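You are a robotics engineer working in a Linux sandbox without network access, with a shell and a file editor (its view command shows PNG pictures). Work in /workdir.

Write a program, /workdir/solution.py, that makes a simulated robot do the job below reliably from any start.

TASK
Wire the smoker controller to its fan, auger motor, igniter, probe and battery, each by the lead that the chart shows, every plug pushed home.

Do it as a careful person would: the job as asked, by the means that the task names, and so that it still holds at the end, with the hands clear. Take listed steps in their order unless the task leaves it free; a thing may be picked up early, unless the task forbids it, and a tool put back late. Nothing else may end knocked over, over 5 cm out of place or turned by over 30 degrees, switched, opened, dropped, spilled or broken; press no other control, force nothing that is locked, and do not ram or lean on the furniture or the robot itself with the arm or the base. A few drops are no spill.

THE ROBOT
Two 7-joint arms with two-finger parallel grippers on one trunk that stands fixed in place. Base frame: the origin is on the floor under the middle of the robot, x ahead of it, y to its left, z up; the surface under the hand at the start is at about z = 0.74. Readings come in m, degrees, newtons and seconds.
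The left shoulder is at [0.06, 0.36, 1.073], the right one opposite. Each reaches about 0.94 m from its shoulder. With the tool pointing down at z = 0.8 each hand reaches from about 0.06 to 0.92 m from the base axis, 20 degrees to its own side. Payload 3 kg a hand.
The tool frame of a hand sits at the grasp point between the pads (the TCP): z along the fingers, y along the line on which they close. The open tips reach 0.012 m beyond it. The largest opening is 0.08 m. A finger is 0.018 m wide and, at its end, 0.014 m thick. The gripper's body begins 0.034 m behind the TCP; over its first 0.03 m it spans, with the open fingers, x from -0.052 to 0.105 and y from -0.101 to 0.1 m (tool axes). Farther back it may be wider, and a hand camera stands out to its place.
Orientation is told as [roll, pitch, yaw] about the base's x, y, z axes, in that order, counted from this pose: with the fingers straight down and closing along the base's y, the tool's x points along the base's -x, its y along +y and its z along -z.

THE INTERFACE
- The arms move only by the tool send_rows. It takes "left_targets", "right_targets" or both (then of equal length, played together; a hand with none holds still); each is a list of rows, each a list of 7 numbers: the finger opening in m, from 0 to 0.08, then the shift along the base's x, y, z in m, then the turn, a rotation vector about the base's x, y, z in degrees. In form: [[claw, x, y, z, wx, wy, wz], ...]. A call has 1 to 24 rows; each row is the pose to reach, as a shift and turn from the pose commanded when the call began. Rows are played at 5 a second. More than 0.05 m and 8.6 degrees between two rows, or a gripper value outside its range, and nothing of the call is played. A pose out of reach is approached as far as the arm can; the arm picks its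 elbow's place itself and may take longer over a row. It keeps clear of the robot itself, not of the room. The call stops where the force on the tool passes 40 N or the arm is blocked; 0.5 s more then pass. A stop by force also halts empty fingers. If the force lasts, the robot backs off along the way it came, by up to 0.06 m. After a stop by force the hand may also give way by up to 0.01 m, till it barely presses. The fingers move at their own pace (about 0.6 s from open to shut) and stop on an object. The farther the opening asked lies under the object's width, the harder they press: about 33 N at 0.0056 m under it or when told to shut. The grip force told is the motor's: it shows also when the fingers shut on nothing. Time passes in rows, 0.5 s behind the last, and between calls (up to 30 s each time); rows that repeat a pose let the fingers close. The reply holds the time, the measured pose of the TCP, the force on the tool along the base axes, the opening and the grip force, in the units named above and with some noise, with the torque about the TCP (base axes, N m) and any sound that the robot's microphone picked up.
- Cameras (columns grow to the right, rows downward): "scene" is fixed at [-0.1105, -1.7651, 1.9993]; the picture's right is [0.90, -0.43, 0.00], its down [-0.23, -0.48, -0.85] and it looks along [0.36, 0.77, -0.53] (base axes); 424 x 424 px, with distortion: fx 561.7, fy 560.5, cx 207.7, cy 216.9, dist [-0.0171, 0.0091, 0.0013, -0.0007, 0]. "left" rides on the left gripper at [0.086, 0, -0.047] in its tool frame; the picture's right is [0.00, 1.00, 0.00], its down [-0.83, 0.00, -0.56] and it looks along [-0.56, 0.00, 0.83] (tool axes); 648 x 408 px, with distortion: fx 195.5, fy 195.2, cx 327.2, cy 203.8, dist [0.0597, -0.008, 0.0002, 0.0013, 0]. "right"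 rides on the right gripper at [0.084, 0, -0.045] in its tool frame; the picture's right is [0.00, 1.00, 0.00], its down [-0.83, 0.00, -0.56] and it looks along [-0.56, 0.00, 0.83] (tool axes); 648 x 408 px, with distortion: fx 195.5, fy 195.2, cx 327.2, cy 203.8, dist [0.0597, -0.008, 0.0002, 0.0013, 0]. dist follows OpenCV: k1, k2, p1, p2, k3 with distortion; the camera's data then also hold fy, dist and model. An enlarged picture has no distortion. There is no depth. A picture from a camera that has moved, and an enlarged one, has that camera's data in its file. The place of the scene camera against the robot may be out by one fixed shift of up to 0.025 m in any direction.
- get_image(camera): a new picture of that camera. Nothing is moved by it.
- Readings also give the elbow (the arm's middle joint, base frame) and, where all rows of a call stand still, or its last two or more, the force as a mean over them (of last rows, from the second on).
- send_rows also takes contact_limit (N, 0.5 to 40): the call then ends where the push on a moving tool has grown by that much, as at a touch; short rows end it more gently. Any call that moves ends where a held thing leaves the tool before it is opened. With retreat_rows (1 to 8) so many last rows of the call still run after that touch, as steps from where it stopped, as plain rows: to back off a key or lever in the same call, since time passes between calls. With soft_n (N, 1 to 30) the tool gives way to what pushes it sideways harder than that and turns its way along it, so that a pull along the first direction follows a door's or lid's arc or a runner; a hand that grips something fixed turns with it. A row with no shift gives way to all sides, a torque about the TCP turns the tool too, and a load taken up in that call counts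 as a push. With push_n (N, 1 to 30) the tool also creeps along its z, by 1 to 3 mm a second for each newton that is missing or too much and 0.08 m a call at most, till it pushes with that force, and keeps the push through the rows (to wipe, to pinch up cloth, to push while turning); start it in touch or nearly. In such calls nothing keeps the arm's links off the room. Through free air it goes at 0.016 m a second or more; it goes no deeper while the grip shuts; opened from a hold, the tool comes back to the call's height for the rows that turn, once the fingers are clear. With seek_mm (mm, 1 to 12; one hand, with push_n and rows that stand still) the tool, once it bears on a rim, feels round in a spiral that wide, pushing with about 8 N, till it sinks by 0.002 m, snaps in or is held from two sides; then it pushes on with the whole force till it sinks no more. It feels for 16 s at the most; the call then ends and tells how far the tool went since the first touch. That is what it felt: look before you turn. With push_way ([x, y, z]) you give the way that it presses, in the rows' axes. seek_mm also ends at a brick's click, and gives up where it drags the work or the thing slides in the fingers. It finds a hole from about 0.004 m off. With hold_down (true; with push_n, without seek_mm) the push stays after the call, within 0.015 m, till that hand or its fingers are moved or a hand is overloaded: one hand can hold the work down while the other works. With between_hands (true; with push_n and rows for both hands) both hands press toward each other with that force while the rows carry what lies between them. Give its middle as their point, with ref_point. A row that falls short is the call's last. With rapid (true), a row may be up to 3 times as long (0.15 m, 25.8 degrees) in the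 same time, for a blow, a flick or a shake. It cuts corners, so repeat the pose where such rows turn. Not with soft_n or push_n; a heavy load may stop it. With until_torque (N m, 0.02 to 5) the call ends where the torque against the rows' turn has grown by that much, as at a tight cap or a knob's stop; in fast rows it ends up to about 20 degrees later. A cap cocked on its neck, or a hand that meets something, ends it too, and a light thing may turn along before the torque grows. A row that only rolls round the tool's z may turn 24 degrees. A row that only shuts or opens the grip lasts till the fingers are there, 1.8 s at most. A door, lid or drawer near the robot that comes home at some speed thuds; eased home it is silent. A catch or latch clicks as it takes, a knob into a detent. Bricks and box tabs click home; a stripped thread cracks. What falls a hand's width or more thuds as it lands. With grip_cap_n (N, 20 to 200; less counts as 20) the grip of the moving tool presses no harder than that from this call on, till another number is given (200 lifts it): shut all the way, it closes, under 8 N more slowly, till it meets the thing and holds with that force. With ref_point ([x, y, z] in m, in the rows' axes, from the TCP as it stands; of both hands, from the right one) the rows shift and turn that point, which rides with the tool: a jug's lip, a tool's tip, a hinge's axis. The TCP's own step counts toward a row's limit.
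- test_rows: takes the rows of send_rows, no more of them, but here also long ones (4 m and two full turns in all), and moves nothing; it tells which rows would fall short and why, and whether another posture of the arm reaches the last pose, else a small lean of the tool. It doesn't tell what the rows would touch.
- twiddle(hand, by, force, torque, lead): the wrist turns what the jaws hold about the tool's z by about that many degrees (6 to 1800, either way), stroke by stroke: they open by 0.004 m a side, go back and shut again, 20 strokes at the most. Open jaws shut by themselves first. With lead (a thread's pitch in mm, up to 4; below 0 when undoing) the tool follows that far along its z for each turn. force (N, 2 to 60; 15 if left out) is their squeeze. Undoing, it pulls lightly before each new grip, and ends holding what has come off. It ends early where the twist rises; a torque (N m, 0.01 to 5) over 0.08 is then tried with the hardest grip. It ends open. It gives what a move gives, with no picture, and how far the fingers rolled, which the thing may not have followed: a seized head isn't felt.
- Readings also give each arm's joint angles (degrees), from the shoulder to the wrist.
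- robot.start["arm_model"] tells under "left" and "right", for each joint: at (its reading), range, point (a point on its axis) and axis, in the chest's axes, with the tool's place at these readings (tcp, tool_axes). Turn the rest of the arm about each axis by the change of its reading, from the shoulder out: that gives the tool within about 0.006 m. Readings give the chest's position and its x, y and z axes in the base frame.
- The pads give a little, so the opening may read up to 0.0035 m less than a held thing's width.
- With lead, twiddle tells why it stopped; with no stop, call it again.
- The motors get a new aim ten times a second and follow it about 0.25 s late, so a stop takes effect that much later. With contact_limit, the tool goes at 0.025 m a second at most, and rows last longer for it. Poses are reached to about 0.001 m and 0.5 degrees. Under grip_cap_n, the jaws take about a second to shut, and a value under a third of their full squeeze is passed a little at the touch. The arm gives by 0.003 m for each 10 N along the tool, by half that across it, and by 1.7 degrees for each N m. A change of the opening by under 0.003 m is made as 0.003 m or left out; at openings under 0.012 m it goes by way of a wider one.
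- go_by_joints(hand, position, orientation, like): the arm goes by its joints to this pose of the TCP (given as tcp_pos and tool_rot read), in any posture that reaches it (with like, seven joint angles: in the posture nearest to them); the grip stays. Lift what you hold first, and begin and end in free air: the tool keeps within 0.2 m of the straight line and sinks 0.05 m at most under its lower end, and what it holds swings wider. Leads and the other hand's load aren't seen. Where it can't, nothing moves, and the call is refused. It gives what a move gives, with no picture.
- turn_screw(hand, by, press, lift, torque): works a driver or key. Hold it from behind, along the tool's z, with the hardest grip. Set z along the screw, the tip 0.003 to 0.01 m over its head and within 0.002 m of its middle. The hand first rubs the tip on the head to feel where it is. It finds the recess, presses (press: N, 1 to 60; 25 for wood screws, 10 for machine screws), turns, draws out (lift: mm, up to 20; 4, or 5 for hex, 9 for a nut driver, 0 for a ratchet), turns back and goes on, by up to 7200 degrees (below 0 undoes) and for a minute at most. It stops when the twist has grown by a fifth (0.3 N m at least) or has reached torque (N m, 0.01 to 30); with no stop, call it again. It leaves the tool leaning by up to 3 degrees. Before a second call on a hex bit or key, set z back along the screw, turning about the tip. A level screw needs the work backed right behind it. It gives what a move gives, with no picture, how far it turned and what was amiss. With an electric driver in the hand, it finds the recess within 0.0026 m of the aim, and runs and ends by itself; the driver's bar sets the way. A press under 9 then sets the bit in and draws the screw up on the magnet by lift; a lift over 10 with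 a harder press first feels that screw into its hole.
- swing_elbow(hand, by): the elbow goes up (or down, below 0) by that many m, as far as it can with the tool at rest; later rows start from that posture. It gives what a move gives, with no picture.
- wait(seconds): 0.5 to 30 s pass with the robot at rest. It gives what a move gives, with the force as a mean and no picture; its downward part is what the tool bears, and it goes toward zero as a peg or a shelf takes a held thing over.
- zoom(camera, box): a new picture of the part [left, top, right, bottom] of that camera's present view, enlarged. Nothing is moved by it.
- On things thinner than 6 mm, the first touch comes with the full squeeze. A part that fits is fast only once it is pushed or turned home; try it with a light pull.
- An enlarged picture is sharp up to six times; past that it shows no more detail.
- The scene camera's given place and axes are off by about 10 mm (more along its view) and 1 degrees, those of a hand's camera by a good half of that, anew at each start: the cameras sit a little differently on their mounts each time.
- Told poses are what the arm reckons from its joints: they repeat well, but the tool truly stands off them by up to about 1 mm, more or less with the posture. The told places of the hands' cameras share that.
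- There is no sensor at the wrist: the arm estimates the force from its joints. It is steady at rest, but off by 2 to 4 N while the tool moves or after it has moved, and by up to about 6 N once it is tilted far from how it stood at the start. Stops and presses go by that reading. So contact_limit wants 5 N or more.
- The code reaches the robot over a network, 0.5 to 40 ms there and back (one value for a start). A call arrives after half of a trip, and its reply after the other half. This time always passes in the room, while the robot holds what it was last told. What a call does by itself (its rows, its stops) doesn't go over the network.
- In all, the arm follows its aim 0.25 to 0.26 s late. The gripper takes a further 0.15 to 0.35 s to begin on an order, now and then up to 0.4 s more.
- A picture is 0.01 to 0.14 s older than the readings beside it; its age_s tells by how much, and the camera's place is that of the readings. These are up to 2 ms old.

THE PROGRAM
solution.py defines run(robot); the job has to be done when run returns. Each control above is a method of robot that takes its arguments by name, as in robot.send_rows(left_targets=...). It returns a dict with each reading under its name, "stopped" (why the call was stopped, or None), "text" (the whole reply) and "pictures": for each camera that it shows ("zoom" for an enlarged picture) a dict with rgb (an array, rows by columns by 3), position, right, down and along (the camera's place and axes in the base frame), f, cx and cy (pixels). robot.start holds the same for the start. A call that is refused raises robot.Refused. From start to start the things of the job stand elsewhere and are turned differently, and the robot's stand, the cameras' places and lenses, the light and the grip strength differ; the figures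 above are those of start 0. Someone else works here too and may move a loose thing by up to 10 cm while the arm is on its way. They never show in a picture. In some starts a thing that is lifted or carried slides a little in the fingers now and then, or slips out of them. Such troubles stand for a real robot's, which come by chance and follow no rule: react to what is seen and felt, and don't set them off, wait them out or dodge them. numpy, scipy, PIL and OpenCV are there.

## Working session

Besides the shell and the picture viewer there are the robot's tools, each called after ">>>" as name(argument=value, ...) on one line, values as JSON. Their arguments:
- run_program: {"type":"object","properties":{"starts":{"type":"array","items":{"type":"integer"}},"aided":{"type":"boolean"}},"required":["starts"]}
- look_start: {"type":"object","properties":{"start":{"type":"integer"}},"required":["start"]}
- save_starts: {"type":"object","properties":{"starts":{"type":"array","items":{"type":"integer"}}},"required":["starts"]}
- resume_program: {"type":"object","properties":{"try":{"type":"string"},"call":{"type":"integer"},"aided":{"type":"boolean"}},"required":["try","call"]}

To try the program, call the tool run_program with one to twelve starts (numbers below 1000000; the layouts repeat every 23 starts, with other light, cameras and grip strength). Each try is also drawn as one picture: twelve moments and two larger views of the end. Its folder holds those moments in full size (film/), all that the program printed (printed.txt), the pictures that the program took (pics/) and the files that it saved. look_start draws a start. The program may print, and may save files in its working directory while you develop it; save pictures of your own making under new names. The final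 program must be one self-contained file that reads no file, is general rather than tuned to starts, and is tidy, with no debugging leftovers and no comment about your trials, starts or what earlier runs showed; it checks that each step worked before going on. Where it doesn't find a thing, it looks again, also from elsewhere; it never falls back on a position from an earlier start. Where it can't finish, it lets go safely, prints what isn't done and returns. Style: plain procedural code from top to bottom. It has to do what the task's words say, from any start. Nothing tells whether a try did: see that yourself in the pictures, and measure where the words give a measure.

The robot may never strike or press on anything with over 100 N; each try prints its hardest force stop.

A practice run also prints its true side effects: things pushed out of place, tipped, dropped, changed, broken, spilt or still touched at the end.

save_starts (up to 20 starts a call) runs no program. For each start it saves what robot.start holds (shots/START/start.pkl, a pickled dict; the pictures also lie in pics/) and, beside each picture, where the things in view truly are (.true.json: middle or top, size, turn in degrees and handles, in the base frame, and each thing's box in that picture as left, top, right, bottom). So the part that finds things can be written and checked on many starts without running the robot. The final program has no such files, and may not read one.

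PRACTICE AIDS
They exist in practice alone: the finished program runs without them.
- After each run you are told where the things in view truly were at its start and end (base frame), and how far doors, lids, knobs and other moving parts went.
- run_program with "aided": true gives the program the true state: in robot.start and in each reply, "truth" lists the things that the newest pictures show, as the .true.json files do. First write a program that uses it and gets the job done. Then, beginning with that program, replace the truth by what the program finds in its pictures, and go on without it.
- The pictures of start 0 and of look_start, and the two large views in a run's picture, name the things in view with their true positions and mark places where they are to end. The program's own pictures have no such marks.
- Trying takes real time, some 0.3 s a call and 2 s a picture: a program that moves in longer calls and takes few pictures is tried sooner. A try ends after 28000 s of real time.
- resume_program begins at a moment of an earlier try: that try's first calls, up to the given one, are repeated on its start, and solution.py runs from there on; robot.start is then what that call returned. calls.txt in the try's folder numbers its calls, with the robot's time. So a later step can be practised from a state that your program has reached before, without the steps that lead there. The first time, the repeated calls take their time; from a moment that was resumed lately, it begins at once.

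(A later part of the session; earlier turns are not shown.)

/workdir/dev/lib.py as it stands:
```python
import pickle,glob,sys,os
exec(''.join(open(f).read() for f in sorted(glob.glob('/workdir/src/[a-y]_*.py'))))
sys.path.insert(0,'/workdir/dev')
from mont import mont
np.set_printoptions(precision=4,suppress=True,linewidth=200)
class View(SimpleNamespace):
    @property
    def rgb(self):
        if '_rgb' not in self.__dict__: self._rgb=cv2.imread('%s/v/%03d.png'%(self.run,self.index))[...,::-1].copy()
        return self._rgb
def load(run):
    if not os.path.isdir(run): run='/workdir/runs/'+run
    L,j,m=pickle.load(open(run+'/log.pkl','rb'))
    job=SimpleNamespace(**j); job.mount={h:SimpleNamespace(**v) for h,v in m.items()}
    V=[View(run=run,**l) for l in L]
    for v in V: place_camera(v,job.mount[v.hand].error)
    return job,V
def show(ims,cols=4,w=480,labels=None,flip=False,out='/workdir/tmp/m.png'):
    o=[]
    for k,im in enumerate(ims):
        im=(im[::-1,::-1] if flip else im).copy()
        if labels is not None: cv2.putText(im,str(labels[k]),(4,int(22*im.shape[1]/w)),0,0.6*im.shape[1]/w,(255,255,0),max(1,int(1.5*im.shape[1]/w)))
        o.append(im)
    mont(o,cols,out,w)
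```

```bash
cd /workdir; cat src/f_plan.py src/z_run.py
```

```text
# ---------------------------------------------------------------- where a hand can go and grip

def hand_points():
    """Points on the outside of a hand, in its tool frame: body, block, camera and fingertips."""
    body = [(x, y, -0.034) for x in (-0.022, 0.022) for y in np.linspace(-0.102, 0.102, 11)]
    wider = [(x, y, -0.06) for x in (-0.032, 0.032) for y in (-0.102, 0.102)]
    block = [(-0.053, y, -0.046) for y in (-0.016, 0.016)]
    camera = [(x, y, z) for x, z in ((0.088, -0.04), (0.106, -0.06)) for y in (-0.024, 0.0, 0.024)]
    tips = [(x, y, 0.012) for x in (-0.009, 0.009) for y in (-0.034, 0.0, 0.034)]
    return np.array(body + wider + block + camera + tips)


def clearance(job, poses, plugged):
    """How far a hand down at the table stays off the panel and off the plugs in the given sockets."""
    points = poses[:, None, :3] + hand_points() @ tool_axes(*poses[:, 3:].T).transpose(0, 2, 1)
    out, left, up = panel_place(job, points)
    sockets = panel_place(job, job.sockets)[1]
    wall = np.where(up < -0.028, BOARD_EDGE, 0.0)
    for socket in plugged:
        wall[(np.abs(left - sockets[socket]) < 0.022) & (up < 0.018)] = 0.045
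    wall[(left > sockets.max() + 0.13) | (left < sockets.min() - 0.13)] = -1.0
    return (out - wall).min(axis=1)


def wrist_turn(job, hand, poses):
    """How far poses head outwards from the line of the arm, counted the way round that the wrist can turn."""
    return wrap(SIDE[hand] * (poses[..., 3] - heading_of(poses[..., :3] - job.shoulder[hand])) + 28) - 28


def within_turn(job, hand, poses):
    """The poses with their headings counted that way round."""
    heading = heading_of(poses[..., :3] - job.shoulder[hand]) + SIDE[hand] * wrist_turn(job, hand, poses)
    return pose(poses[..., :3], heading, poses[..., 4])


def arm_line(job, hand, poses):
    """The way from the shoulder to the wrist."""
    return poses[..., :3] - 0.207 * tool_axes(*poses[..., 3:].T)[..., 2] - job.shoulder[hand]


def in_reach(job, hand, poses, most_turn=105):
    turn = wrist_turn(job, hand, poses)
    return (np.linalg.norm(arm_line(job, hand, poses), axis=-1) < REACH) & (turn > -175) & (turn < most_turn)


def grip_poses(job, middles, headings, back=GRIP_BACK):
    """Poses with the fingertips on the table, so far behind each of the middles."""
    places = np.atleast_2d(middles - np.asarray(back)[..., None] * direction(headings))
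    return pose(np.c_[places[:, :2], np.full(len(places), job.table + TOUCH)], headings)


def socket_pose(job, socket, out):
    """The pose that holds a plug in line with a socket, so far short of home."""
    return pose(job.sockets[socket] - job.inward * (PLUG_LENGTH / 2 + GRIP_BACK + out) + UP * GRIP_UP, job.ahead)


def hands_for(job, socket):
    """The hands that can push a plug into a socket."""
    return [hand for hand in HANDS if in_reach(job, hand, socket_pose(job, socket, -0.01))]


def covered(job, image, poses, inner, outer, length=0.008):
    """The share of two strips, one on each side of each pose, that a map shows as covered, added up."""
    along, across = (values.ravel() for values in np.meshgrid(np.linspace(-length, length, 5), np.linspace(inner, outer, 7)))
    ahead, aside = direction(poses[:, 3, None]), direction(poses[:, 3, None] + 90)
    return sum(map_value(job, image, poses[:, None, :3] + along[:, None] * ahead + side * across[:, None] * aside).mean(axis=1)
               for side in (-1, 1))


def clutter(job, scene, lead, poses, opening):
    """About how many cables would come under the fingers, or between them beside the lead; a plug counts for more."""
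    things = scene.shares.max(axis=0)
    things += 2 * cv2.morphologyEx(things, cv2.MORPH_OPEN, cv2.getStructuringElement(cv2.MORPH_ELLIPSE, (9, 9)))
    return 4 * (covered(job, things, poses, opening / 2, opening / 2 + 0.015)
                + covered(job, other_leads(scene.shares, lead), poses, 0.0, opening / 2))


def tried_before(job, poses):
    """How often a pose close to each of these has been tried for the present lead."""
    tried = np.reshape(job.tried, (-1, 1, 6))
    return ((np.linalg.norm(poses[:, :2] - tried[..., :2], axis=2) < 0.018)
            & (np.abs(wrap(poses[:, 3] - tried[..., 3])) < 40)).sum(axis=0)


def plug_grips(job, scene, plug, socket, room=0.006):
    """The ways to take a plug to a socket, with what speaks against each. Fingers that shut askew turn it straight."""
    grips = []
    for skew in (0, -12, 12, -24, 24):
        poses = grip_poses(job, plug.middle - 0.006 * direction(plug.heading), plug.heading + skew, GRIP_BACK - 0.006)
        opening = PLUG_OPENING + 0.0003 * abs(skew)
        cables = clutter(job, scene, plug.lead, poses, opening + 0.002)[0]
        if clearance(job, poses, job.home)[0] < room or cables > 2.2:
            continue
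        cost = 1.5 * cables + 0.6 * tried_before(job, poses)[0] + 0.0005 * skew ** 2
        grips += [SimpleNamespace(hand=hand, lead=plug.lead, socket=socket, place=plug.middle, opening=opening,
                                  pose=within_turn(job, hand, poses[0]), widths=(0.0095, 0.0145),
                                  cost=cost + 0.1 * (SIDE[hand] * poses[0, 1] < 0) + 0.3 * job.misses[hand]
                                  + 0.02 * max(wrist_turn(job, hand, poses[0]) - 100, 0))
                  for hand in hands_for(job, socket) if in_reach(job, hand, poses, 130)[0]]
    return grips


def pinches(job, scene, lead, places, tangents):
    """The ways to pinch a cable at places where it runs along the tangents, with what speaks against each."""
    which = np.repeat(np.arange(len(places)), len(PINCH_SKEWS))
    skews = np.tile(PINCH_SKEWS, len(places))
    poses = grip_poses(job, places[which], tangents[which] + skews, PINCH_BACK)
    own = cv2.blur(scene.shares[lead], (5, 5))
    own /= max(np.percentile(map_value(job, own, places), 70), 0.2)
    openings = np.array([0.02, 0.034])
    costs = np.array([2 * clutter(job, scene, lead, poses, opening) + 20 * (opening - 0.02)
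                      + 1.2 * covered(job, own, poses, 0.004, opening / 2) for opening in openings])
    rest = 0.8 * tried_before(job, poses) + 0.5 * np.maximum(1 - map_value(job, own, places[which]), 0) + 0.0007 * skews ** 2
    rest[clearance(job, poses, job.home) < 0.005] = np.inf
    return which, poses, openings[costs.argmin(axis=0)], costs.min(axis=0) + rest


def pinchable(job, lie):
    """Whether the panel leaves room for a hand to pinch a lead near its bend."""
    places = lie.points[lie.off_bend < 0.03]
    turns = wrap(2 * (cable_headings(lie.points, places) - job.ahead)) / 2
    poses = grip_poses(job, places, job.ahead + turns - np.clip(turns, -24, 24), PINCH_BACK)
    return len(places) > 0 and clearance(job, poses, job.home).max() > 0.005


def cable_grips(job, scene, lie, off_bend):
    """For each hand and either way round, the best pinch along a lead's cable, about so far from its bend."""
    usable = np.flatnonzero(lie.from_plug > 0.035)[::2]
    if len(usable) == 0:
        return []
    inwards = job.ahead + wrap(2 * (cable_headings(lie.points, lie.points[usable]) - job.ahead)) / 2
    grips = []
    for tangents, extra in ((inwards, 0.0), (inwards + 180, 0.2)):
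        which, poses, openings, costs = pinches(job, scene, lie.lead, lie.points[usable], tangents)
        costs += 14 * np.abs(lie.off_bend[usable[which]] - off_bend) + extra
        for hand in HANDS:
            possible = np.where(in_reach(job, hand, poses), costs + 0.2 * (SIDE[hand] * poses[:, 1] < 0), np.inf)
            best = np.argmin(possible)
            point = usable[which[best]]
            if np.isfinite(possible[best]):
                grips.append(SimpleNamespace(hand=hand, lead=lie.lead, place=lie.points[point], tangent=tangents[which[best]],
                                             pose=within_turn(job, hand, poses[best]), opening=openings[best],
                                             cost=possible[best], hang=LEG + max(LEG - lie.from_plug[point], 0.0)))
    return grips


# ---------------------------------------------------------------- where a lead is to lie

def edge_margin(job, points):
    """How far the outermost of the points is from the table's edges."""
    out, left, _ = panel_place(job, points)
    return np.min([job.free[1] - out, job.free[2] - left, left - job.free[3]], axis=0).min(axis=-1)


def in_front_of(job, lead, points):
    """From zero to one, how much points lie where a lead is to hang between its sockets."""
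    left = panel_place(job, points)[1]
    first, last = np.sort(panel_place(job, job.sockets[job.ports[lead]])[1])
    return np.clip(np.minimum(left - first, last - left) / 0.02 + 2, 0, 1)


def socket_on(job, lead, side):
    """The left or the right one of a lead's sockets."""
    return max(job.ports[lead], key=lambda socket: side * job.sockets[socket] @ job.left)


def taking_costs(job, scene, lead, middles, headings, socket):
    """What speaks against a plug lying so, if it is to be taken to a socket next."""
    poses = grip_poses(job, middles, headings)
    reached = np.any([in_reach(job, hand, shifted(poses, -0.02 * SIDE[hand] * job.left), 140)
                      for hand in hands_for(job, socket)], axis=0)
    others = cv2.blur(other_leads(scene.shares, lead), (9, 9))
    return (2.5 * ~reached + 5 * covered(job, others, poses, 0.0, 0.035, 0.03)
            + 60 * np.maximum(0.02 - clearance(job, poses, job.home), 0))


def ready_costs(job, scene, lead, bends, pointings):
    """What speaks against a lead lying so just before it is wired: its first socket should face its middle."""
    costs = 40 * np.maximum(READY - panel_place(job, bends)[0], 0) + 0.06 * np.abs(np.abs(wrap(pointings - job.ahead)) - 90)
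    for side in (-1, 1):
        mine = np.sign(direction(pointings) @ job.left) == side
        first = socket_on(job, lead, -side)
        costs[mine] += (12 * np.maximum(np.abs((bends[mine] - job.sockets[first]) @ job.left + 0.12 * side) - 0.025, 0)
                        + 1.2 * job.unplugged.count(first))
        for leg in (-1, 1):
            middles = bends[mine] + 0.21 * direction(pointings[mine]) + 0.022 * leg * direction(pointings[mine] + 90)
            costs[mine] += 0.7 * taking_costs(job, scene, lead, middles, pointings[mine], socket_on(job, lead, leg))
    return costs


def waiting_costs(job, lead, points):
    """What speaks against a lead's points lying so while the leads before it are wired."""
    costs = 0.6 * np.abs((points.mean(axis=1) - job.sockets[job.ports[lead]].mean(axis=0)) @ job.left)
    for earlier in range(len(PORTS)):
        inside = in_front_of(job, earlier, points)
        near = np.linalg.norm(job.sockets[job.ports[earlier]] - points[:, :1], axis=2).min(axis=1) < 0.16
        costs += (6 if earlier == job.lead else 0.8 * (earlier < lead)) * (inside.mean(axis=1) + 0.3 * (inside[:, 0] + near))
    return costs


def plan_laying(job, scene, grip):
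    """Add to a grip on a loose lead where to lay that lead down, and what speaks against that."""
    lie, present = scene.lies[grip.lead], grip.lead == job.lead
    out, aside, pointings = (values.ravel() for values in np.meshgrid(
        np.arange(READY + 0.015, 0.06, -0.015), np.arange(job.free[3] + 0.04, job.free[2] - 0.04, 0.02),
        job.ahead + np.outer([-1, 1], np.arange(60, 121, 15))))
    bends = on_panel(job, out, aside, -SOCKET_HEIGHT)
    along = np.r_[0, np.repeat(np.linspace(0.02, grip.hang, 8), 2)][:, None]
    across = np.r_[0, np.tile([-0.022, 0.022], 8)][:, None]
    points = bends[:, None] + along * direction(pointings)[:, None] + across * direction(pointings + 90)[:, None]
    crowd = other_leads(scene.shares, grip.lead) + (0 if present else 2 * scene.shares[job.lead])
    others = map_value(job, cv2.GaussianBlur(crowd, (0, 0), 12), points)
    costs = (np.clip((0.075 - edge_margin(job, points)) / 0.025, 0, 5) ** 2 + 3 * others[:, 0]
             + (8 if present else 14) * others.mean(axis=1)
             + np.clip((0.05 - panel_place(job, points)[0].min(axis=1)) / 0.02, 0, 3) ** 2)
    for other in scene.lies:
        if other and other is not lie:
            costs += np.clip(2.5 - np.linalg.norm(points - other.bend, axis=2).min(axis=1) / 0.02, 0, 1.5)
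    costs += ready_costs(job, scene, grip.lead, bends, pointings) if present else waiting_costs(job, grip.lead, points)
    poses = grip_poses(job, bends, grip.tangent + pointings - heading_of(lie.middle - grip.place), PINCH_BACK)
    starts = shifted(poses, 1.15 * grip.hang * direction(pointings))
    allowed = in_reach(job, grip.hand, poses) & in_reach(job, grip.hand, starts) & (clearance(job, poses, job.home) > 0.02)
    costs += 0.002 * np.abs(within_turn(job, grip.hand, poses)[:, 3] - grip.pose[3])
    costs += 0.4 * tried_before(job, pose(bends, pointings))
    best = np.argmin(np.where(allowed, costs, np.inf))
    grip.goal, grip.pointing = within_turn(job, grip.hand, poses[best]), pointings[best]
    grip.cost += costs[best] if allowed[best] else np.inf
    return grip


def lifting_grip(job, scene, lie):
    """The best way to move a loose lead: by its bend, where it cannot hook on to anything. None if there is none."""
    off_bend = (0.0, 0.0, 0.03, 0.015)[job.moves[lie.lead] % 4] if lie.lead == job.lead else 0.0
    grips = [plan_laying(job, scene, grip) for grip in cable_grips(job, scene, lie, off_bend)]
    return min((grip for grip in grips if np.isfinite(grip.cost)), key=lambda grip: grip.cost, default=None)


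def legs_meet(lie, plugs):
    """Whether the two legs of a lead touch or cross between its plugs and its bend."""
    span = np.mean([plug.middle for plug in plugs], axis=0) - lie.bend
    along, across = ((lie.points - lie.bend) @ direction(heading_of(span) + turn) for turn in (0, 90))
    slices = [across[np.abs(along - place) < 0.004] for place in np.arange(0.04, np.linalg.norm(span) - 0.035, 0.008)]
    return any(len(part) and np.ptp(part) < 0.011 for part in slices)


def plugging_grip(job, scene):
    """The best way to take the present lead's next plug to its socket, or None.

    A lead stays free of loops if it lies along the panel, the plug nearer to the panel goes first, into the socket
    on the side of the bend, and each plug is turned to the panel the short way.
    """
    plugs, sockets, lie = scene.plugs[job.lead], open_sockets(job, job.lead), scene.lies[job.lead]
    if len(plugs) < len(sockets) or (len(sockets) == 2 and lie is None):
        return None
    if len(sockets) == 1:
        plug, socket, misfit = plugs[0], sockets[0], 0.0
        side = 1 if socket == socket_on(job, job.lead, 1) else -1
    else:
        pointing = heading_of(plugs[0].middle + plugs[1].middle - 2 * lie.bend)
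        side = 1 if direction(pointing) @ job.left > 0 else -1
        plug = max(plugs, key=lambda plug: plug.middle @ direction(pointing - 90 * side))
        socket = socket_on(job, job.lead, -side)
        misfit = (20 * max(abs((job.sockets[socket] - lie.bend) @ job.left * side - 0.12) - 0.05, 0)
                  + 20 * max(0.15 - panel_place(job, lie.bend)[0], 0)
                  + 0.04 * max(abs(wrap(pointing - job.ahead - 90 * side)) - 15, 0) + 1.6 * legs_meet(lie, plugs)
                  + 1.0 * any(other and other is not lie and lies_on(job, scene, other, lie) for other in scene.lies))
    grips = plug_grips(job, scene, plug, socket)
    backwards = 3.6 / (1 + sum(map(job.unplugged.count, job.ports[job.lead])))
    for grip in grips:
        grip.cost += misfit + (0 if -45 < (grip.pose[3] - job.ahead) * side < 170 else backwards)
    return min(grips, key=lambda grip: grip.cost, default=None)


def resting_pose(job, scene, grip):
    """A free place, close to where a plug was taken, to lay it down again."""
    out, left = (values.ravel() for values in np.meshgrid(np.arange(-0.03, 0.016, 0.015), np.arange(-0.03, 0.031, 0.015)))
    middles = on_panel(job, READY + out, panel_place(job, grip.place)[1] + left, -SOCKET_HEIGHT)
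    headings = np.full(len(middles), grip.pose[3])
    poses = grip_poses(job, middles, headings)
    costs = (taking_costs(job, scene, grip.lead, middles, headings, grip.socket)
             + 4 * np.linalg.norm(middles - grip.place, axis=1) + 100 * ~in_reach(job, grip.hand, poses))
    return poses[np.argmin(costs)]


# ---------------------------------------------------------------- the job

def in_the_way(job, lie):
    """Whether the present lead, once plugged in, would hang over a loose one or keep the hand from its bend."""
    return (in_front_of(job, job.lead, lie.points).mean() + in_front_of(job, job.lead, lie.bend) > 0.2
            or np.linalg.norm(job.sockets[job.ports[job.lead]] - lie.bend, axis=1).min() < 0.15)


def make_room(job, scene):
    """Move one loose lead that is tight against the panel, in the way or about to fall. Tells whether there was one."""
    present, loose = scene.lies[job.lead], [lie for lie in scene.lies if lie]
    if any(job.rakes[lie.lead] < 4 and not pinchable(job, lie) and rake(job, scene, lie) for lie in loose):
        return True
    above = {lie.lead: [other.lead for other in loose if other is not lie and lies_on(job, scene, other, lie)] for lie in loose}
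    falling = {lie.lead for lie in loose if lie is not present and edge_margin(job, lie.points) < 0.005}
    hindering = {lie.lead for lie in loose if present and lie is not present and in_the_way(job, lie)}
    wanted = {lead for lead in falling | hindering | set(above.get(job.lead, ())) if job.moves[lead] < 4}
    wanted |= {upper for lead in wanted for upper in above[lead] if job.moves[upper] < 2}
    grips = [grip for grip in (lifting_grip(job, scene, scene.lies[lead]) for lead in wanted) if grip]
    if grips:
        costs = [grip.cost + 2.5 * len(above[grip.lead]) + job.moves[grip.lead] - 2.5 * (grip.lead in falling)
                 for grip in grips]
        move_lead(job, scene, grips[np.argmin(costs)])
    return bool(grips)


def advance(job, scene, idle):
    """Plug in one end of the present lead, or else work towards that. Tells whether there was anything to do."""
    grip, lie = plugging_grip(job, scene), scene.lies[job.lead]
    plugged = [socket for socket in job.ports[job.lead] if socket in job.home]
    limit = 3.5 - 0.7 * sum(job.misses.values()) if plugged else 1.0 + 0.5 * job.moves[job.lead] + idle
    if grip and grip.cost < limit:
        if take(job, scene, grip, aim_at_plug):
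            plug_in(job, scene, grip)
    elif plugged and idle:
        unplug(job, scene, plugged[0])
    else:
        grip = lie and lifting_grip(job, scene, lie)
        if not grip:
            return False
        move_lead(job, scene, grip)
    return True


def wire(job, lead):
    """Connect one port of the controller to its device."""
    job.lead, job.tried, job.misses = lead, [], dict.fromkeys(HANDS, 0)
    job.moves, job.rakes = [0] * len(PORTS), [0] * len(PORTS)
    idle = 0
    for _ in range(40):
        scene = map_table(job, look_at_table(job, idle))
        idle = 0 if make_room(job, scene) or advance(job, scene, idle) else idle + 1
        if "pop" in job.heard:
            check_sockets(job)
        if not open_sockets(job, lead):
            return
        if idle > 5:
            break
    raise CannotFinish(f"the {PORTS[lead]} lead could not be plugged in")


def wire_all(job):
    """Find the sockets, read labels and chart, and wire the ports in their order until no socket is open."""
    find_controller(job)
    job.ports = read_labels(job, calibrate(job))
    job.colours = read_chart(job)
    measure_table(job, look_at_table(job))
    for _ in range(3 * len(PORTS)):
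        wire(job, next(lead for lead in range(len(PORTS)) if open_sockets(job, lead)))
        if len(job.home) == len(job.sockets):
            check_sockets(job)
        if len(job.home) == len(job.sockets):
            return
    raise CannotFinish("plugs keep coming out")


def let_go(job):
    """Lower whatever a hand still holds on to the table, open the hand and lift it clear."""
    for hand in HANDS:
        if job.opening[hand] == 0.0:
            job.aim[hand] = measured_pose(job, hand)
            move(job, {hand: [at_height(job, job.aim[hand], TOUCH + 0.005)]}, CREEP, contact_limit=12)
            rise(job, hand)


def run(robot):
    chest = np.array(robot.start["chest position"])
    job = SimpleNamespace(robot=robot, reading=robot.start, heard="", aim={}, opening=dict.fromkeys(HANDS, 0.08),
                          mount={hand: read_mount(robot.start, hand) for hand in HANDS},
                          shoulder={hand: chest + robot.start["arm_model"][hand]["point"][0] for hand in HANDS},
                          bias={hand: np.zeros(3) for hand in HANDS},
                          free=(BOARD_EDGE, 0.34, 0.7, -0.7), ports=None, home={}, unplugged=[])
    job.aim = {hand: measured_pose(job, hand) for hand in HANDS}
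    try:
        wire_all(job)
        print("All five leads are plugged in at both ends.")
    except (CannotFinish, robot.Refused) as trouble:
        let_go(job)
        missing = [name for lead, name in enumerate(PORTS) if job.ports is None or open_sockets(job, lead)]
        print(f"Not done: {', '.join(missing)} ({trouble}).")
```

```bash
cd /workdir; cat src/g_act.py src/h_insert.py
```

```text
# ---------------------------------------------------------------- taking and putting down

def at_height(job, start, height):
    return shifted(start, UP * (job.table + height - start[2]))


def parked(job, hand):
    return pose([0.63, 0.58 * SIDE[hand], job.table + 0.27], 0, 0)


def hover_over(job, hand, target):
    """Bring a hand high over a pose, with the other one out of its way."""
    other, goal = HANDS[hand == "left"], at_height(job, target, HOVER)
    arrived = move(job, {hand: [goal], other: [parked(job, other)]}, settle=2) or move(job, {hand: [goal]}, settle=2)
    job.aim[hand] = measured_pose(job, hand)
    return arrived


def rise(job, hand, opening=LOOSE):
    """Let go and lift the hand clear of everything."""
    set_fingers(job, hand, max(job.opening[hand], opening))
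    start = job.aim[hand]
    back = -job.inward * np.clip(0.06 - panel_place(job, start[:3])[0], 0, 0.04)
    top = at_height(job, shifted(start, back), max(HOVER, start[2] - job.table))
    move(job, {hand: [shifted(start, UP * 0.025 + 0.1 * back), top]}, STEADY)


def touch_down(job, hand, goal, depth):
    """Lower a hand to a pose at the table, ever more slowly. Tells whether nothing stopped it on the way."""
    steps = [job.aim[hand]]
    for height, speed in ((0.045, STEADY), (0.02, SLOW)):
        if steps[-1][2] > goal[2] + height:
            steps += steps_through(steps[-1], [shifted(goal, UP * height)], speed)
    if len(steps) > 1 and not move(job, {hand: steps[1:]}):
        return False
    steps = steps_through(job.aim[hand], [shifted(goal, UP * 0.004)], CREEP)
    steps += steps_through(steps[-1], [shifted(goal, -UP * depth)], 0.002)
    return move(job, {hand: steps}, contact_limit=15) or np.linalg.norm((job.aim[hand] - goal)[:3]) < 0.003


def close_look(job, scene, hand, place):
    """Renew the map around a place from the hand above it. Gives the view, and that part of the map."""
    view = look(job, hand, corners(place, job.left * 0.066, job.inward * 0.066))
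    points = table_grid(job)
    rows, columns = np.nonzero(np.abs(points - place)[..., :2].max(axis=2) < 0.06)
    part = np.s_[rows.min():rows.max() + 1, columns.min():columns.max() + 1]
    image, inside = resample(view, points[part])
    shares = lead_shares(job, image, ground_of(image, 60)) * inside
    scene.shares[(..., *part)] = np.where(inside, shares, scene.shares[(..., *part)])
    return view, shares, points[part]


def aim_at_plug(job, scene, grip):
    """See exactly how a plug lies and aim the grip at it. Tells whether it is still there to be taken."""
    view, shares, points = close_look(job, scene, grip.hand, grip.place)
    near = [plug for plug in find_plugs(job, view, shares, grip.lead, points)
            if plug.score > 0.55 and np.linalg.norm(plug.middle - grip.place) < 0.014]
    grips = near and [better for better in plug_grips(job, scene, max(near, key=lambda plug: plug.score), grip.socket, 0.002)
                      if better.hand == grip.hand and abs(better.pose[3] - grip.pose[3]) < 35]
    if grips:
        best = min(grips, key=lambda better: better.cost)
        grip.pose, job.opening[grip.hand] = best.pose, best.opening
    return bool(grips)


def raised(points, eye, by):
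    """Where points truly are that an eye sees on the table, if they stand higher by so much."""
    return points + (eye - points) * by / (eye[2] - points[..., 2:])


def cable_height(scene, grip, view, seen):
    """How high a cable stands, and where, if a close view is to agree with the map. None if it never does."""
    known = scene.lies[grip.lead].points
    known = known[np.linalg.norm(known - grip.place, axis=1) < 0.012]
    eye = min(scene.eyes, key=lambda eye: np.linalg.norm(eye - grip.place))
    heights = np.arange(0.0, 0.05, 0.003)
    misfits = np.array([cKDTree(raised(seen, view.origin, height)).query(raised(known, eye, height))[0].mean()
                        for height in heights])
    best = np.argmin(misfits + 0.1 * heights)
    return (heights[best], raised(grip.place, eye, heights[best])) if misfits[best] < 0.005 else (None, None)


def aim_at_cable(job, scene, grip):
    """See exactly where a cable can be pinched and aim the grip there. Tells whether it is still there to be taken."""
    view, shares, points = close_look(job, scene, grip.hand, grip.place)
    seen = cable_points(shares[grip.lead], points)
    height, middle = cable_height(scene, grip, view, seen) if len(seen) else (None, None)
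    if height is None:
        return False
    gaps = np.linalg.norm(raised(seen, view.origin, height) - middle, axis=1)
    near = gaps < gaps.min() + (0.02 if height < 0.008 else 0.007)
    places = seen[near]
    turns = wrap(2 * (cable_headings(seen, places) - grip.tangent)) / 2
    which, poses, openings, costs = pinches(job, scene, grip.lead, places, grip.tangent + turns)
    others = covered(job, other_leads(scene.shares, grip.lead), poses, 0.0, 0.016)
    poses = shifted(poses, (raised(places, view.origin, height) - places - UP * min(height, 0.006))[which])
    costs += 15 * gaps[near][which] + 0.004 * np.abs(turns[which])
    costs[~in_reach(job, grip.hand, poses) | (clearance(job, poses, job.home) < 0.005)
          | (np.abs(wrap(poses[:, 3] - grip.pose[3])) > 35)] = np.inf
    best = np.argmin(costs)
    grip.pose = within_turn(job, grip.hand, poses[best])
    grip.widths = (0.00145 if job.moves[grip.lead] < 3 else 0.0008, 0.0085 if others[best] < 0.04 else 0.0044)
    grip.goal[3] += turns[which[best]]
    job.opening[grip.hand] = openings[best]
    return np.isfinite(costs[best])


def holding(job, grip):
    return grip.widths[0] < job.reading[grip.hand + "_width"] < grip.widths[1]


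def take(job, scene, grip, aim):
    """Carry out a grip and lift it a little. Tells whether the hand holds; if not, it is clear again."""
    hand, planned = grip.hand, grip.pose.copy()
    job.opening[hand] = grip.opening
    if not hover_over(job, hand, grip.pose):
        job.misses[hand] += 1
    elif aim(job, scene, grip) and touch_down(job, hand, grip.pose, 0.0012):
        set_fingers(job, hand, 0.0)
        if holding(job, grip) and move(job, {hand: [at_height(job, grip.pose, 0.05)]}, STEADY) and holding(job, grip):
            return True
    job.tried.append(planned)
    rise(job, hand)
    return False


def carry(job, grip, waypoints, speed=STEADY, **options):
    """Take what is held through the waypoints, within reach and off the panel. Tells whether it still holds.

    The way is smoothed over one second, the time in which a hanging lead swings to and fro, so that it hardly swings.
    """
    steps = [job.aim[grip.hand]] * 2 + steps_through(job.aim[grip.hand], [*waypoints, *[waypoints[-1]] * 2], speed)
    steps = ndimage.uniform_filter1d(np.array(steps), 5, axis=0, mode="nearest")
    arm = arm_line(job, grip.hand, steps)
    steps = shifted(steps, -unit(arm) * np.maximum(np.linalg.norm(arm, axis=1, keepdims=True) - REACH, 0))
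    short = np.maximum(0.02 - clearance(job, steps, job.home), 0) * (steps[:, 2] < job.table + HOVER)
    return move(job, {grip.hand: list(shifted(steps, -np.outer(short, job.inward)))}, **options) and holding(job, grip)


def put_down(job, grip, goal, opening=LOOSE):
    """Lay what is still held at a pose on the table, let go and rise."""
    height = max(job.aim[grip.hand][2] - job.table, CARRY)
    if holding(job, grip) and carry(job, grip, [at_height(job, job.aim[grip.hand], height), at_height(job, goal, height)]):
        touch_down(job, grip.hand, goal, -0.003)
    rise(job, grip.hand, opening)


def lay(job, grip):
    """Lift a lead until it hangs free, lay it down with its legs trailing, and let go. Tells whether it got there.

    The hand keeps its lean throughout: the cable is stiff enough to swing its plugs aside if the pinch tilts.
    It opens wide and steps away from the plugs before it rises, as the bend may spring up over the ledge of a pad.
    """
    hand, start, pointing = grip.hand, at_height(job, job.aim[grip.hand], TOUCH), direction(grip.pointing)
    over, *descent = [at_height(job, shifted(grip.goal, grip.hang * along * pointing), TOUCH + grip.hang * up)
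                      for along, up in ((1.15, 1.13), (0.8, 0.94), (0.5, 0.68), (0.22, 0.36), (0.03, 0.08))]
    if not carry(job, grip, [at_height(job, start, over[2] - job.table)], contact_limit=12):
        job.tried.append(start)
        put_down(job, grip, start, WIDE)
        return False
    if not (carry(job, grip, [over], FAST) and carry(job, grip, descent)):
        put_down(job, grip, grip.goal, WIDE)
        return False
    move(job, {hand: [shifted(grip.goal, UP * 0.004)]}, CREEP)
    set_fingers(job, hand, WIDE)
    move(job, {hand: [shifted(job.aim[hand], -0.012 * pointing)]}, SLOW)
    rise(job, hand)
    job.tried.append(pose(grip.goal[:3], grip.pointing))
    return True


def left_behind(job, scene, grip):
    """Whether a lead is seen where it was laid. One that still hangs on a finger looks thicker, or is not there."""
    _, shares, points = close_look(job, scene, grip.hand, grip.goal[:3])
    near = np.linalg.norm(cable_points(shares[grip.lead], points) - grip.goal[:3], axis=1) < 0.03
    return near.sum() > 8 and (ndimage.distance_transform_edt(shares[grip.lead] > 0.5) > 3.3).sum() < 100


def move_lead(job, scene, grip):
    """Move a loose lead. If it stays on a finger, lay it again: the opening fingers then draw away from under it."""
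    job.moves[grip.lead] += 1
    if take(job, scene, grip, aim_at_cable):
        grip.widths = (0.0002, 0.02)
        for _ in range(3):
            if not lay(job, grip) or left_behind(job, scene, grip):
                return
            set_fingers(job, grip.hand, 0.012)


def rake(job, scene, lie):
    """Draw a lead away from the panel with the shut fingertips. Tells whether there was room for that."""
    poses = grip_poses(job, lie.points, np.full(len(lie.points), job.ahead), -0.014)
    out = panel_place(job, poses[:, :3])[0]
    costs = (8 * covered(job, scene.shares.max(axis=0), poses, 0.0, 0.017) + 10 * lie.off_bend + tried_before(job, poses)
             + 10 * covered(job, other_leads(scene.shares, lie.lead), shifted(poses, -0.05 * job.inward), 0.0, 0.02, 0.05))
    room = job.free[1] - panel_place(job, lie.points)[0].max() - 0.06
    costs[(clearance(job, poses, job.home) < 0.005) | (RAKED - out < 0.03) | (RAKED - out > room)] = np.inf
    best = np.argmin(costs)
    if np.isinf(costs[best]):
        return False
    start, hand = poses[best], HANDS[int(poses[best, 1] < 0)]
    end = shifted(start, UP * 0.001 - job.inward * (RAKED - out[best]))
    job.rakes[lie.lead] += 1
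    job.tried.append(start)
    job.opening[hand] = 0.0
    if hover_over(job, hand, start) and touch_down(job, hand, start, -0.001):
        move(job, {hand: [end, shifted(end, job.inward * 0.012 + UP * 0.008)]}, SLOW, contact_limit=12)
    rise(job, hand)
    return True


def spread(job, scene, lie):
    """Part the legs of a lead by opening the fingers inside its loop. Tells whether it had one, and room around it."""
    places = loop_of(job, lie)
    if len(places) == 0 or edge_margin(job, lie.points) < 0.045:
        return False
    along = heading_of(np.linalg.svd(lie.points - lie.middle, full_matrices=False)[2][0])
    poses = np.vstack([grip_poses(job, places, np.full(len(places), along + turn), PINCH_BACK) for turn in (0, 180)])
    costs = (10 * np.linalg.norm(poses[:, :3] - lie.middle, axis=1) + np.where(clearance(job, poses, job.home) < 0.01, np.inf, 0)
             + 2 * covered(job, other_leads(scene.shares, lie.lead), poses, 0.0, 0.035))
    costs = np.array([np.where(in_reach(job, hand, poses), costs + 0.2 * (SIDE[hand] * poses[:, 1] < 0), np.inf)
                      for hand in HANDS])
    which, best = np.unravel_index(np.argmin(costs), costs.shape)
    if np.isinf(costs[which, best]):
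        return False
    hand = HANDS[which]
    start = within_turn(job, hand, poses[best])
    job.opening[hand] = 0.0
    if hover_over(job, hand, start) and touch_down(job, hand, start, -0.001):
        set_fingers(job, hand, min(0.02 + 0.01 * job.spreads, 0.05))
        set_fingers(job, hand, 0.012)
    job.spreads += 1
    rise(job, hand, 0.012)
    return True


# ---------------------------------------------------------------- plugging in

def sight_socket(job, grip):
    """With the held plug just under its socket, see the ring. Gives the pose that brings the plug home, or None."""
    hand, socket = grip.hand, job.sockets[grip.socket]
    if not move(job, {hand: [shifted(socket_pose(job, grip.socket, 0.026), -UP * 0.02)]}, STEADY, settle=2):
        return None
    job.aim[hand] = measured_pose(job, hand)
    view = look(job, hand, corners(job.aim[hand][:3], job.left * 0.025, UP * 0.026))
    rings = on_plane(view, find_rings(view, socket, job.left, 0.016, 0.016, 0.00025), socket, job.inward)
    return shifted(socket_pose(job, grip.socket, 0.0), rings[0] - socket if len(rings) == 1 else 0 * socket)


def press(job, hand, force, steps, **options):
    """Push the held plug at the panel while the hand goes through the poses. Tells whether it snapped home."""
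    before = len(job.heard)
    play(job, {hand: steps}, push_n=force, push_way=job.inward.tolist(), **options)
    job.aim[hand] = measured_pose(job, hand)
    return "snap" in job.heard[before:]


def rocked(job, start, pivot, by):
    """A pose that leans more by so many degrees, turned about the pivot."""
    arm = Rotation.from_rotvec(-by * job.left, degrees=True).apply(start[:3] - pivot)
    return pose(pivot + arm, start[3], start[4] + by, start[5])


def drive_home(job, grip):
    """Push harder on a plug that sticks in its hole, and then rock it. Tells whether it snapped home."""
    hand, socket = grip.hand, job.sockets[grip.socket]
    parts = np.clip(np.arange(-1, 10) / 7, 0, 1)
    return (any(press(job, hand, force, [job.aim[hand]] * 8) for force in (PUSH, HARD_PUSH))
            or any(press(job, hand, PUSH, [rocked(job, job.aim[hand], socket, by * part) for part in parts], soft_n=6)
                   for by in (10, -16) if holding(job, grip)))


def push_in(job, grip, home, feel):
    """Push a plug straight in, or feel for the hole first. Tells whether it snapped home."""
    hand = grip.hand
    for out in (0.026, 0.014):
        move(job, {hand: [shifted(home, -job.inward * out)]}, SLOW, settle=1)
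        job.aim[hand] = measured_pose(job, hand)
    if not holding(job, grip) or np.linalg.norm((job.aim[hand] - home)[:3] + job.inward * out) > 0.004:
        return False
    if press(job, hand, PUSH, [job.aim[hand]] * 2, seek_mm=4) if feel else press(job, hand, 15, [job.aim[hand]] * 12):
        return True
    return (home - job.aim[hand])[:3] @ job.inward < PIN_SHORT + 0.002 * feel and drive_home(job, grip)


def take_again(job, grip, home):
    """Grip a plug anew that has slid out of the fingers and sticks in its socket. Tells whether there was one."""
    set_fingers(job, grip.hand, PLUG_OPENING)
    move(job, {grip.hand: [shifted(home, -job.inward * 0.004)]}, CREEP, contact_limit=12)
    set_fingers(job, grip.hand, 0.0)
    return holding(job, grip)


def seat(job, grip, sighted):
    """Try a few times to get the held plug home; after a failure it is drawn back. Tells whether it snapped home."""
    hand = grip.hand
    home = shifted(sighted, job.bias[hand] + job.inward * 0.0025 + UP * 0.0005)
    for attempt in range(6):
        if holding(job, grip):
            if attempt > 2:
                return False
            snapped = push_in(job, grip, home, feel=attempt > 0)
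        elif take_again(job, grip, home):
            snapped = drive_home(job, grip)
        else:
            return False
        if snapped:
            press(job, hand, np.clip(2 - force_on(job, hand) @ job.inward, PUSH, HARD_PUSH), [job.aim[hand]] * 6)
        if -force_on(job, hand) @ job.inward > 8:
            press(job, hand, 4, [job.aim[hand]] * 6)
        if snapped:
            job.bias[hand] += np.clip((job.aim[hand] - home)[:3] + UP * 0.0005, -0.002, 0.002) / 2
            return True
        short = (home - job.aim[hand])[:3] @ job.inward
        move(job, {hand: [shifted(job.aim[hand], -job.inward * (0.026 - short))]}, CREEP)
    return False


def plug_in(job, scene, grip):
    """Bring the held plug to its socket and push it home; if that fails, lay it down again."""
    hand = grip.hand
    start, goal = at_height(job, job.aim[hand], CARRY), at_height(job, socket_pose(job, grip.socket, 0.045), CARRY)
    turned = start + (goal - start) * min(0.12 / np.linalg.norm((goal - start)[:3]), 1.0)
    turned[3] = goal[3]
    sighted = sight_socket(job, grip) if carry(job, grip, [start, turned, goal]) else None
    if sighted is not None and seat(job, grip, sighted):
        grip.home = pose(job.aim[hand][:3], job.ahead)
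        job.home[grip.socket], job.misses = grip, dict.fromkeys(HANDS, 0)
        rise(job, hand)
    else:
        job.misses[hand] += 1
        job.tried.append(grip.pose)
        put_down(job, grip, resting_pose(job, scene, grip))


def unplug(job, scene, socket):
    """Pull a plug out again and lay it near where it was taken, so that its lead can be laid out anew."""
    grip = job.home[socket]
    hand, above = grip.hand, shifted(grip.home, UP * 0.025 - job.inward * 0.003)
    job.opening[hand] = PLUG_OPENING
    if (hover_over(job, hand, shifted(grip.home, -job.inward * 0.04)) and move(job, {hand: [above]}, STEADY)
            and move(job, {hand: [grip.home]}, CREEP, settle=1)):
        set_fingers(job, hand, 0.0)
        if holding(job, grip) and move(job, {hand: [shifted(grip.home, -job.inward * 0.026)]}, CREEP) and holding(job, grip):
            del job.home[socket]
            job.unplugged.append(socket)
            job.tried, job.moves[grip.lead], job.misses = [grip.pose] * 2, 0, dict.fromkeys(HANDS, 0)
            put_down(job, grip, resting_pose(job, scene, grip))
            return
    rise(job, hand)


def check_sockets(job):
    """Look at the panel, and count every socket whose hole can be seen as open again."""
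    job.heard = ""
    move(job, {hand: [pose(on_panel(job, 0.12, 0.22 * side, 0.13), job.ahead, 25)] for hand, side in SIDE.items()}, settle=1)
    for hand, side in SIDE.items():
        for aside, reach in ((0.0, 0.12), (0.3 * side, 0.18)):
            middle = on_panel(job, 0, aside, 0)
            view = look(job, hand, corners(middle, job.left * reach, UP * 0.045))
            for ring in on_plane(view, find_rings(view, middle, job.left, reach + 0.04, 0.04), job.middle, job.inward):
                gaps = np.linalg.norm(job.sockets - ring, axis=1)
                if gaps.min() < 0.006:
                    job.home.pop(np.argmin(gaps), None)
```

```bash
cd /workdir; python3 dev/brief.py 041_start212 | head -80; python3 dev/seq.py 041_start212 0 8 1.8 0.66 0; cat dev/seq.py; cat dev/mk.sh dev/mkx.sh
```

```text
0 #5 o: SPREAD orange 1 #5
1 #17 o: SPREAD orange 2 #17
2 #29 o: SPREAD orange 3 #29
3 #41 o: SPREAD orange 4 #41 | run o L s=0.21 c0.69 HNone -> None
4 #57 o: | run o L s=0.19 c0.84
5 #77 o:
6 surveys
# usage: seq.py RUN first last [step mm] -> tmp/m.png : top-down mosaics of the surveys with the actions that followed
exec(open('/workdir/dev/lib.py').read())
import re
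run=sys.argv[1]; job,V=load(run)
first,last=int(sys.argv[2]),int(sys.argv[3]); mm=float(sys.argv[4]) if len(sys.argv)>4 else 2.0
L,R=(float(sys.argv[5]),float(sys.argv[6])) if len(sys.argv)>5 else (0.56,-0.52)
lines=open('/workdir/runs/%s/trace.txt'%run).read().splitlines()
S=[i for i,l in enumerate(lines) if l.startswith('SURVEY')]
def mosaic(views):
    st=mm/1000
    pts=grid(on_panel(job,-0.01,L,0.003-SOCKET_HEIGHT),-job.left*st,-job.inward*st,int((L-R)/st),int(0.31/st))
    out=np.zeros((*pts.shape[:2],3),np.uint8); near=np.full(pts.shape[:2],np.inf)
    for v in views:
        im,ins=resample(v,pts,cv2.GaussianBlur(v.rgb,(0,0),0.5*mm)); d=np.where(ins,np.linalg.norm(pts-v.origin,axis=2),np.inf)
        out[d<near]=im[d<near]; near=np.minimum(near,d)
    return out
def px(o,l): return (int((L-l)*1000/mm),int((o+0.01)*1000/mm))
ims=[]
for n in range(first,min(last+1,len(S))):
    i=S[n]; v=int(re.search(r' v(\d+)',lines[i]).group(1)); im=mosaic(V[v:v+4])
    txt='%d v%d'%(n,v)
    for l in lines[i+1:S[n+1] if n+1<len(S) else None]:
        m=re.search(r'\(([\d.]+) ([+-][\d.]+) h(-?\d+)\)',l)
        if m and (l.startswith(' take') or l.startswith('   place')):
            o,a,h=map(float,m.groups()); c=(255,255,0) if l.startswith(' take') else (0,255,255)
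            p=px(o,a); q=px(o-0.03*np.cos(np.radians(h)),a+0.03*np.sin(np.radians(h)))
            cv2.circle(im,p,3,c,1); cv2.line(im,p,q,c,1)
            if l.startswith(' take'): txt+=' '+' '.join(l.split()[2:5])
        if 'plug_in' in l: txt+=' ->'+l.split()[2]
        if 'snap' in l: txt+=' OK'
        if 'thud' in l: txt+=' THUD'
        if '-> None' in l: txt+=' none'
    cv2.putText(im,txt,(2,im.shape[0]-4),0,0.45,(255,255,255),1)
    ims.append(np.pad(im,((1,1),(1,1),(0,0))))
cols=max(1,1650//ims[0].shape[1]); cols=min(cols,len(ims))
while len(ims)%cols: ims.append(ims[0]*0)
cv2.imwrite('/workdir/tmp/m.png',np.vstack([np.hstack(ims[k:k+cols]) for k in range(0,len(ims),cols)])[...,::-1])
print(len(S),'surveys')
#!/bin/bash
# usage: mk.sh [experiment file]  -> solution.py with dev logging
cd /workdir
if [ -n "$1" ]; then cat src/[a-y]_*.py dev/log.py $1 > solution.py; else cat src/[a-z]_*.py dev/log.py dev/trace.py > solution.py; fi
python3 -m py_compile solution.py && echo built
#!/bin/bash
# mkx.sh exp.py RUN... : full program + tracing + saved states (restore_RUN) + experiment
cd /workdir; x=$1; shift
cat src/[a-z]_*.py dev/log.py dev/trace.py > solution.py
for r in "$@"; do python3 dev/state.py $r | sed "s/_STATE/_STATE_$r/g; s/def restore(/def restore_$r(/" >> solution.py; done
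cat $x >> solution.py; python3 -m py_compile solution.py && echo built
```

View /workdir/tmp/m.png

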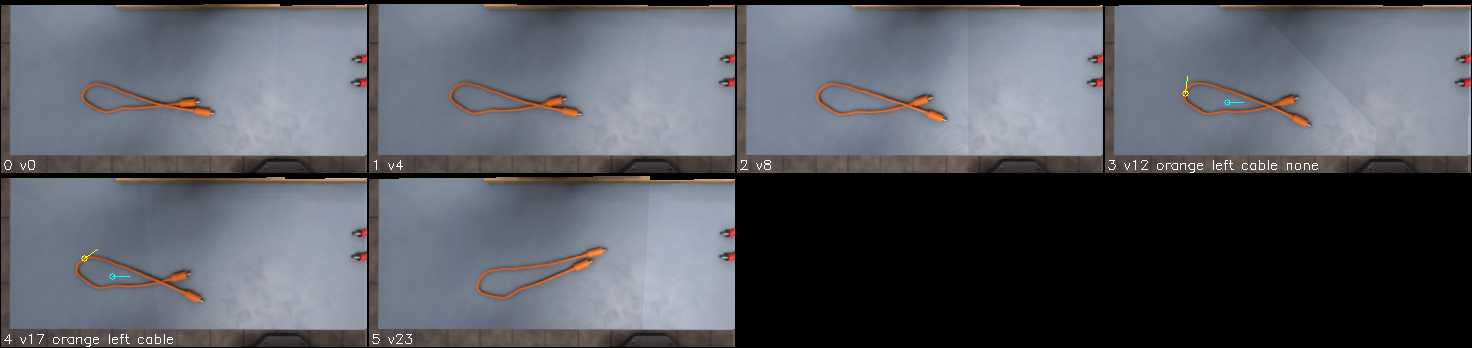

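```bash
cd /workdir; for r in runs/032_* runs/033_* runs/040_*; do n=$(basename $r); echo -n "$n: "; python3 dev/brief.py $n | grep -oE 'run [a-z] [LR] s=0\.[0-9]+' | awk '{split($4,a,"="); t++; if (a[2]<0.195) printf "%s%s ", $2, a[2]} END {print " /" t}'; done; python3 dev/seq.py 040_start212 0 5 2.0 0.66 -0.55; cat dev/trace.py | head -120
```

```text
032_start161:  /
032_start162:  /
032_start171:  /
032_start176:  /
032_start177:  /
032_start182:  /
032_start183:  /
032_start188:  /
032_start189:  /
032_start191:  /
032_start192:  /
032_start195:  /
033_start184:  /
033_start186:  /
033_start187:  /
033_start190:  /
033_start193:  /
033_start196:  /
033_start197:  /
033_start198:  /
033_start200:  /
033_start201:  /
033_start202:  /
033_start203:  /
040_start204:  /
040_start205:  /
040_start206:  /
040_start207:  /
040_start208:  /
040_start209:  /
040_start210:  /
040_start211:  /
040_start212:  /
040_start214:  /
040_start221:  /
040_start223:  /
40 surveys
# ======== dev tracing
import io, builtins, inspect
np.set_printoptions(precision=3, suppress=True, linewidth=200)
NAMES = ['orange', 'red', 'purple', 'green', 'white']
_out = open('trace.txt', 'w', buffering=1)
_print = builtins.print
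def print(*a):
    _print(*a, file=_out)
    if a and str(a[0]).startswith(('All', 'Not')): _print(*a)
def _pp(job, p):
    o, l, u = panel_place(job, p[:3]); return '(%.3f %+.3f h%.0f)' % (o, l, p[3])
NCALL = [0]
class _R:
    def __init__(s, r): s._r = r; s.start = r.start; s.Refused = r.Refused
    def __getattr__(s, n):
        f = getattr(s._r, n)
        def g(**k):
            NCALL[0] += 1
            r = f(**k)
            h = [l for l in r['text'].splitlines() if l.startswith('heard') and 'snap' not in l or 'short' in l]
            st = r.get('stopped') or ''
            if (st and 'it sank and bears' not in st) or h: print('   !! #%d t%.0f' % (NCALL[0], r.get('t', 0)), st[:160], [x[:170] for x in h])
            return r
        return g
_run = run
def run(robot):
    return _run(_R(robot))
_move = move
def move(job, paths, *a, **k):
    ok = _move(job, paths, *a, **k)
    if not ok: print('   move failed', inspect.stack()[1].function, {h: np.round((job.aim[h] - p[-1]) * [1000, 1000, 1000, 1, 1, 1]) for h, p in paths.items()})
    return ok
_map = map_table
def map_table(job, views):
    scene = _map(job, views)
    print('SURVEY #%d v%d t%.0f lead %s home %s' % (NCALL[0], views[0].index, job.reading['t'], NAMES[job.lead], sorted(job.home)),
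          ' '.join(NAMES[p.lead][0] + _pp(job, np.r_[p.middle, p.heading]) for ps in scene.plugs for p in ps))
    return scene
_take = take
def take(job, scene, g, aim):
    print(' take', inspect.stack()[2].function, NAMES[g.lead], g.hand, 'body' if hasattr(g, 'socket') else 'cable s=%.2f o=%.3f' % (2 * LEG - g.hang, g.opening), _pp(job, g.pose), 'cost %.2f' % g.cost, '#%d v%d' % (NCALL[0], len(LOG)))
    if hasattr(g, 'goal'): print('   place', _pp(job, np.r_[g.goal[:3], g.pointing]), 'hand %.0f' % g.goal[3])
    m = _take(job, scene, g, aim)
    if not m: print('   -> None')
    return m
_sf = set_fingers
def set_fingers(job, hand, o):
    was = job.opening[hand]; w = _sf(job, hand, o)
    if o == 0: print('   shut w=%.4f z=%.1f F' % (w, (measured_pose(job, hand)[2] - job.table - TOUCH) * 1000), force_on(job, hand), 'open %.3f' % was, 'q', np.round(job.reading[hand + '_joint angles']).astype(int).tolist())
    return w
_pg = plugging_grip
def plugging_grip(job, scene):
    g = _pg(job, scene); print('   direct %.2f' % (g.cost if g else np.inf)); return g
_pi = plug_in
def plug_in(job, scene, g):
    print('   plug_in socket', g.socket, '#%d v%d' % (NCALL[0], len(LOG))); return _pi(job, scene, g)
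_ss = sight_socket
_S = [None]
def sight_socket(job, g):
    h = _S[0] = _ss(job, g)
    if h is not None: print('   ring', np.round((h - socket_pose(job, g.socket, 0))[:3] * 1000, 1))
    return h
_press = press
def press(job, hand, force, *a, **k):
    if force == 15 or 'seek_mm' in k: print('   free %.1f %.1f %.1f' % tuple((job.aim[hand] - _S[0])[:3] * 1000), 'bias', np.round(job.bias[hand] * 1000, 1))
    t = job.reading['t']; s = _press(job, hand, force, *a, **k)
    print('   push %s%.0f %.1f %.1f %.1f lean %.0f dt %.0f' % ('S' if 'seek_mm' in k else 'R' if 'soft_n' in k else 'p', force, *((job.aim[hand] - _S[0])[:3] * 1000), job.aim[hand][4], job.reading['t'] - t), 'snap' if s else '', 'F%.0f' % force_on(job, hand)[0])
    return s
_rk = rake
def rake(job, scene, lie):
    n = NCALL[0]; r = _rk(job, scene, lie)
    print('   RAKE', NAMES[lie.lead], r, _pp(job, job.tried[-1]) if r else '', '#%d' % n); return r
_un = unplug
def unplug(job, scene, s):
    print('   UNPLUG', s, '#%d' % NCALL[0]); return _un(job, scene, s)
_cs = check_sockets
def check_sockets(job):
    _cs(job); print('   CHECK', sorted(job.home), 't%.0f' % job.reading['t'])
_uw = unwind
def unwind(job, hand, goal):
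    q, t = np.round(job.reading[hand + '_joint angles']), job.reading['t']; _uw(job, hand, goal)
    print('   UNWIND', hand[0], q.astype(int).tolist(), '->', np.round(job.reading[hand + '_joint angles']).astype(int).tolist(), 'dt %.1f' % (job.reading['t'] - t), np.round(job.aim[hand] - goal, 3))
_lb = left_behind
def left_behind(job, scene, grip):
    r = _lb(job, scene, grip)
    if not r: print('   HOOKED', grip.hand[0], '#%d v%d' % (NCALL[0], len(LOG) - 1))
    return r
_ch = cable_height
def cable_height(scene, grip, view, seen):
    h, m = _ch(scene, grip, view, seen)
    if h is None or h > 0.004: print('   H%s' % (None if h is None else round(h * 1000)))
    return h, m
_ta = take_again
def take_again(job, grip, home):
    r = _ta(job, grip, home); print('   AGAIN', r); return r
_sp = spread
def spread(job, scene, lie):
    n = NCALL[0]; r = _sp(job, scene, lie)
    if r: print('   SPREAD', NAMES[lie.lead], job.spreads, '#%d' % n)
    return r
```

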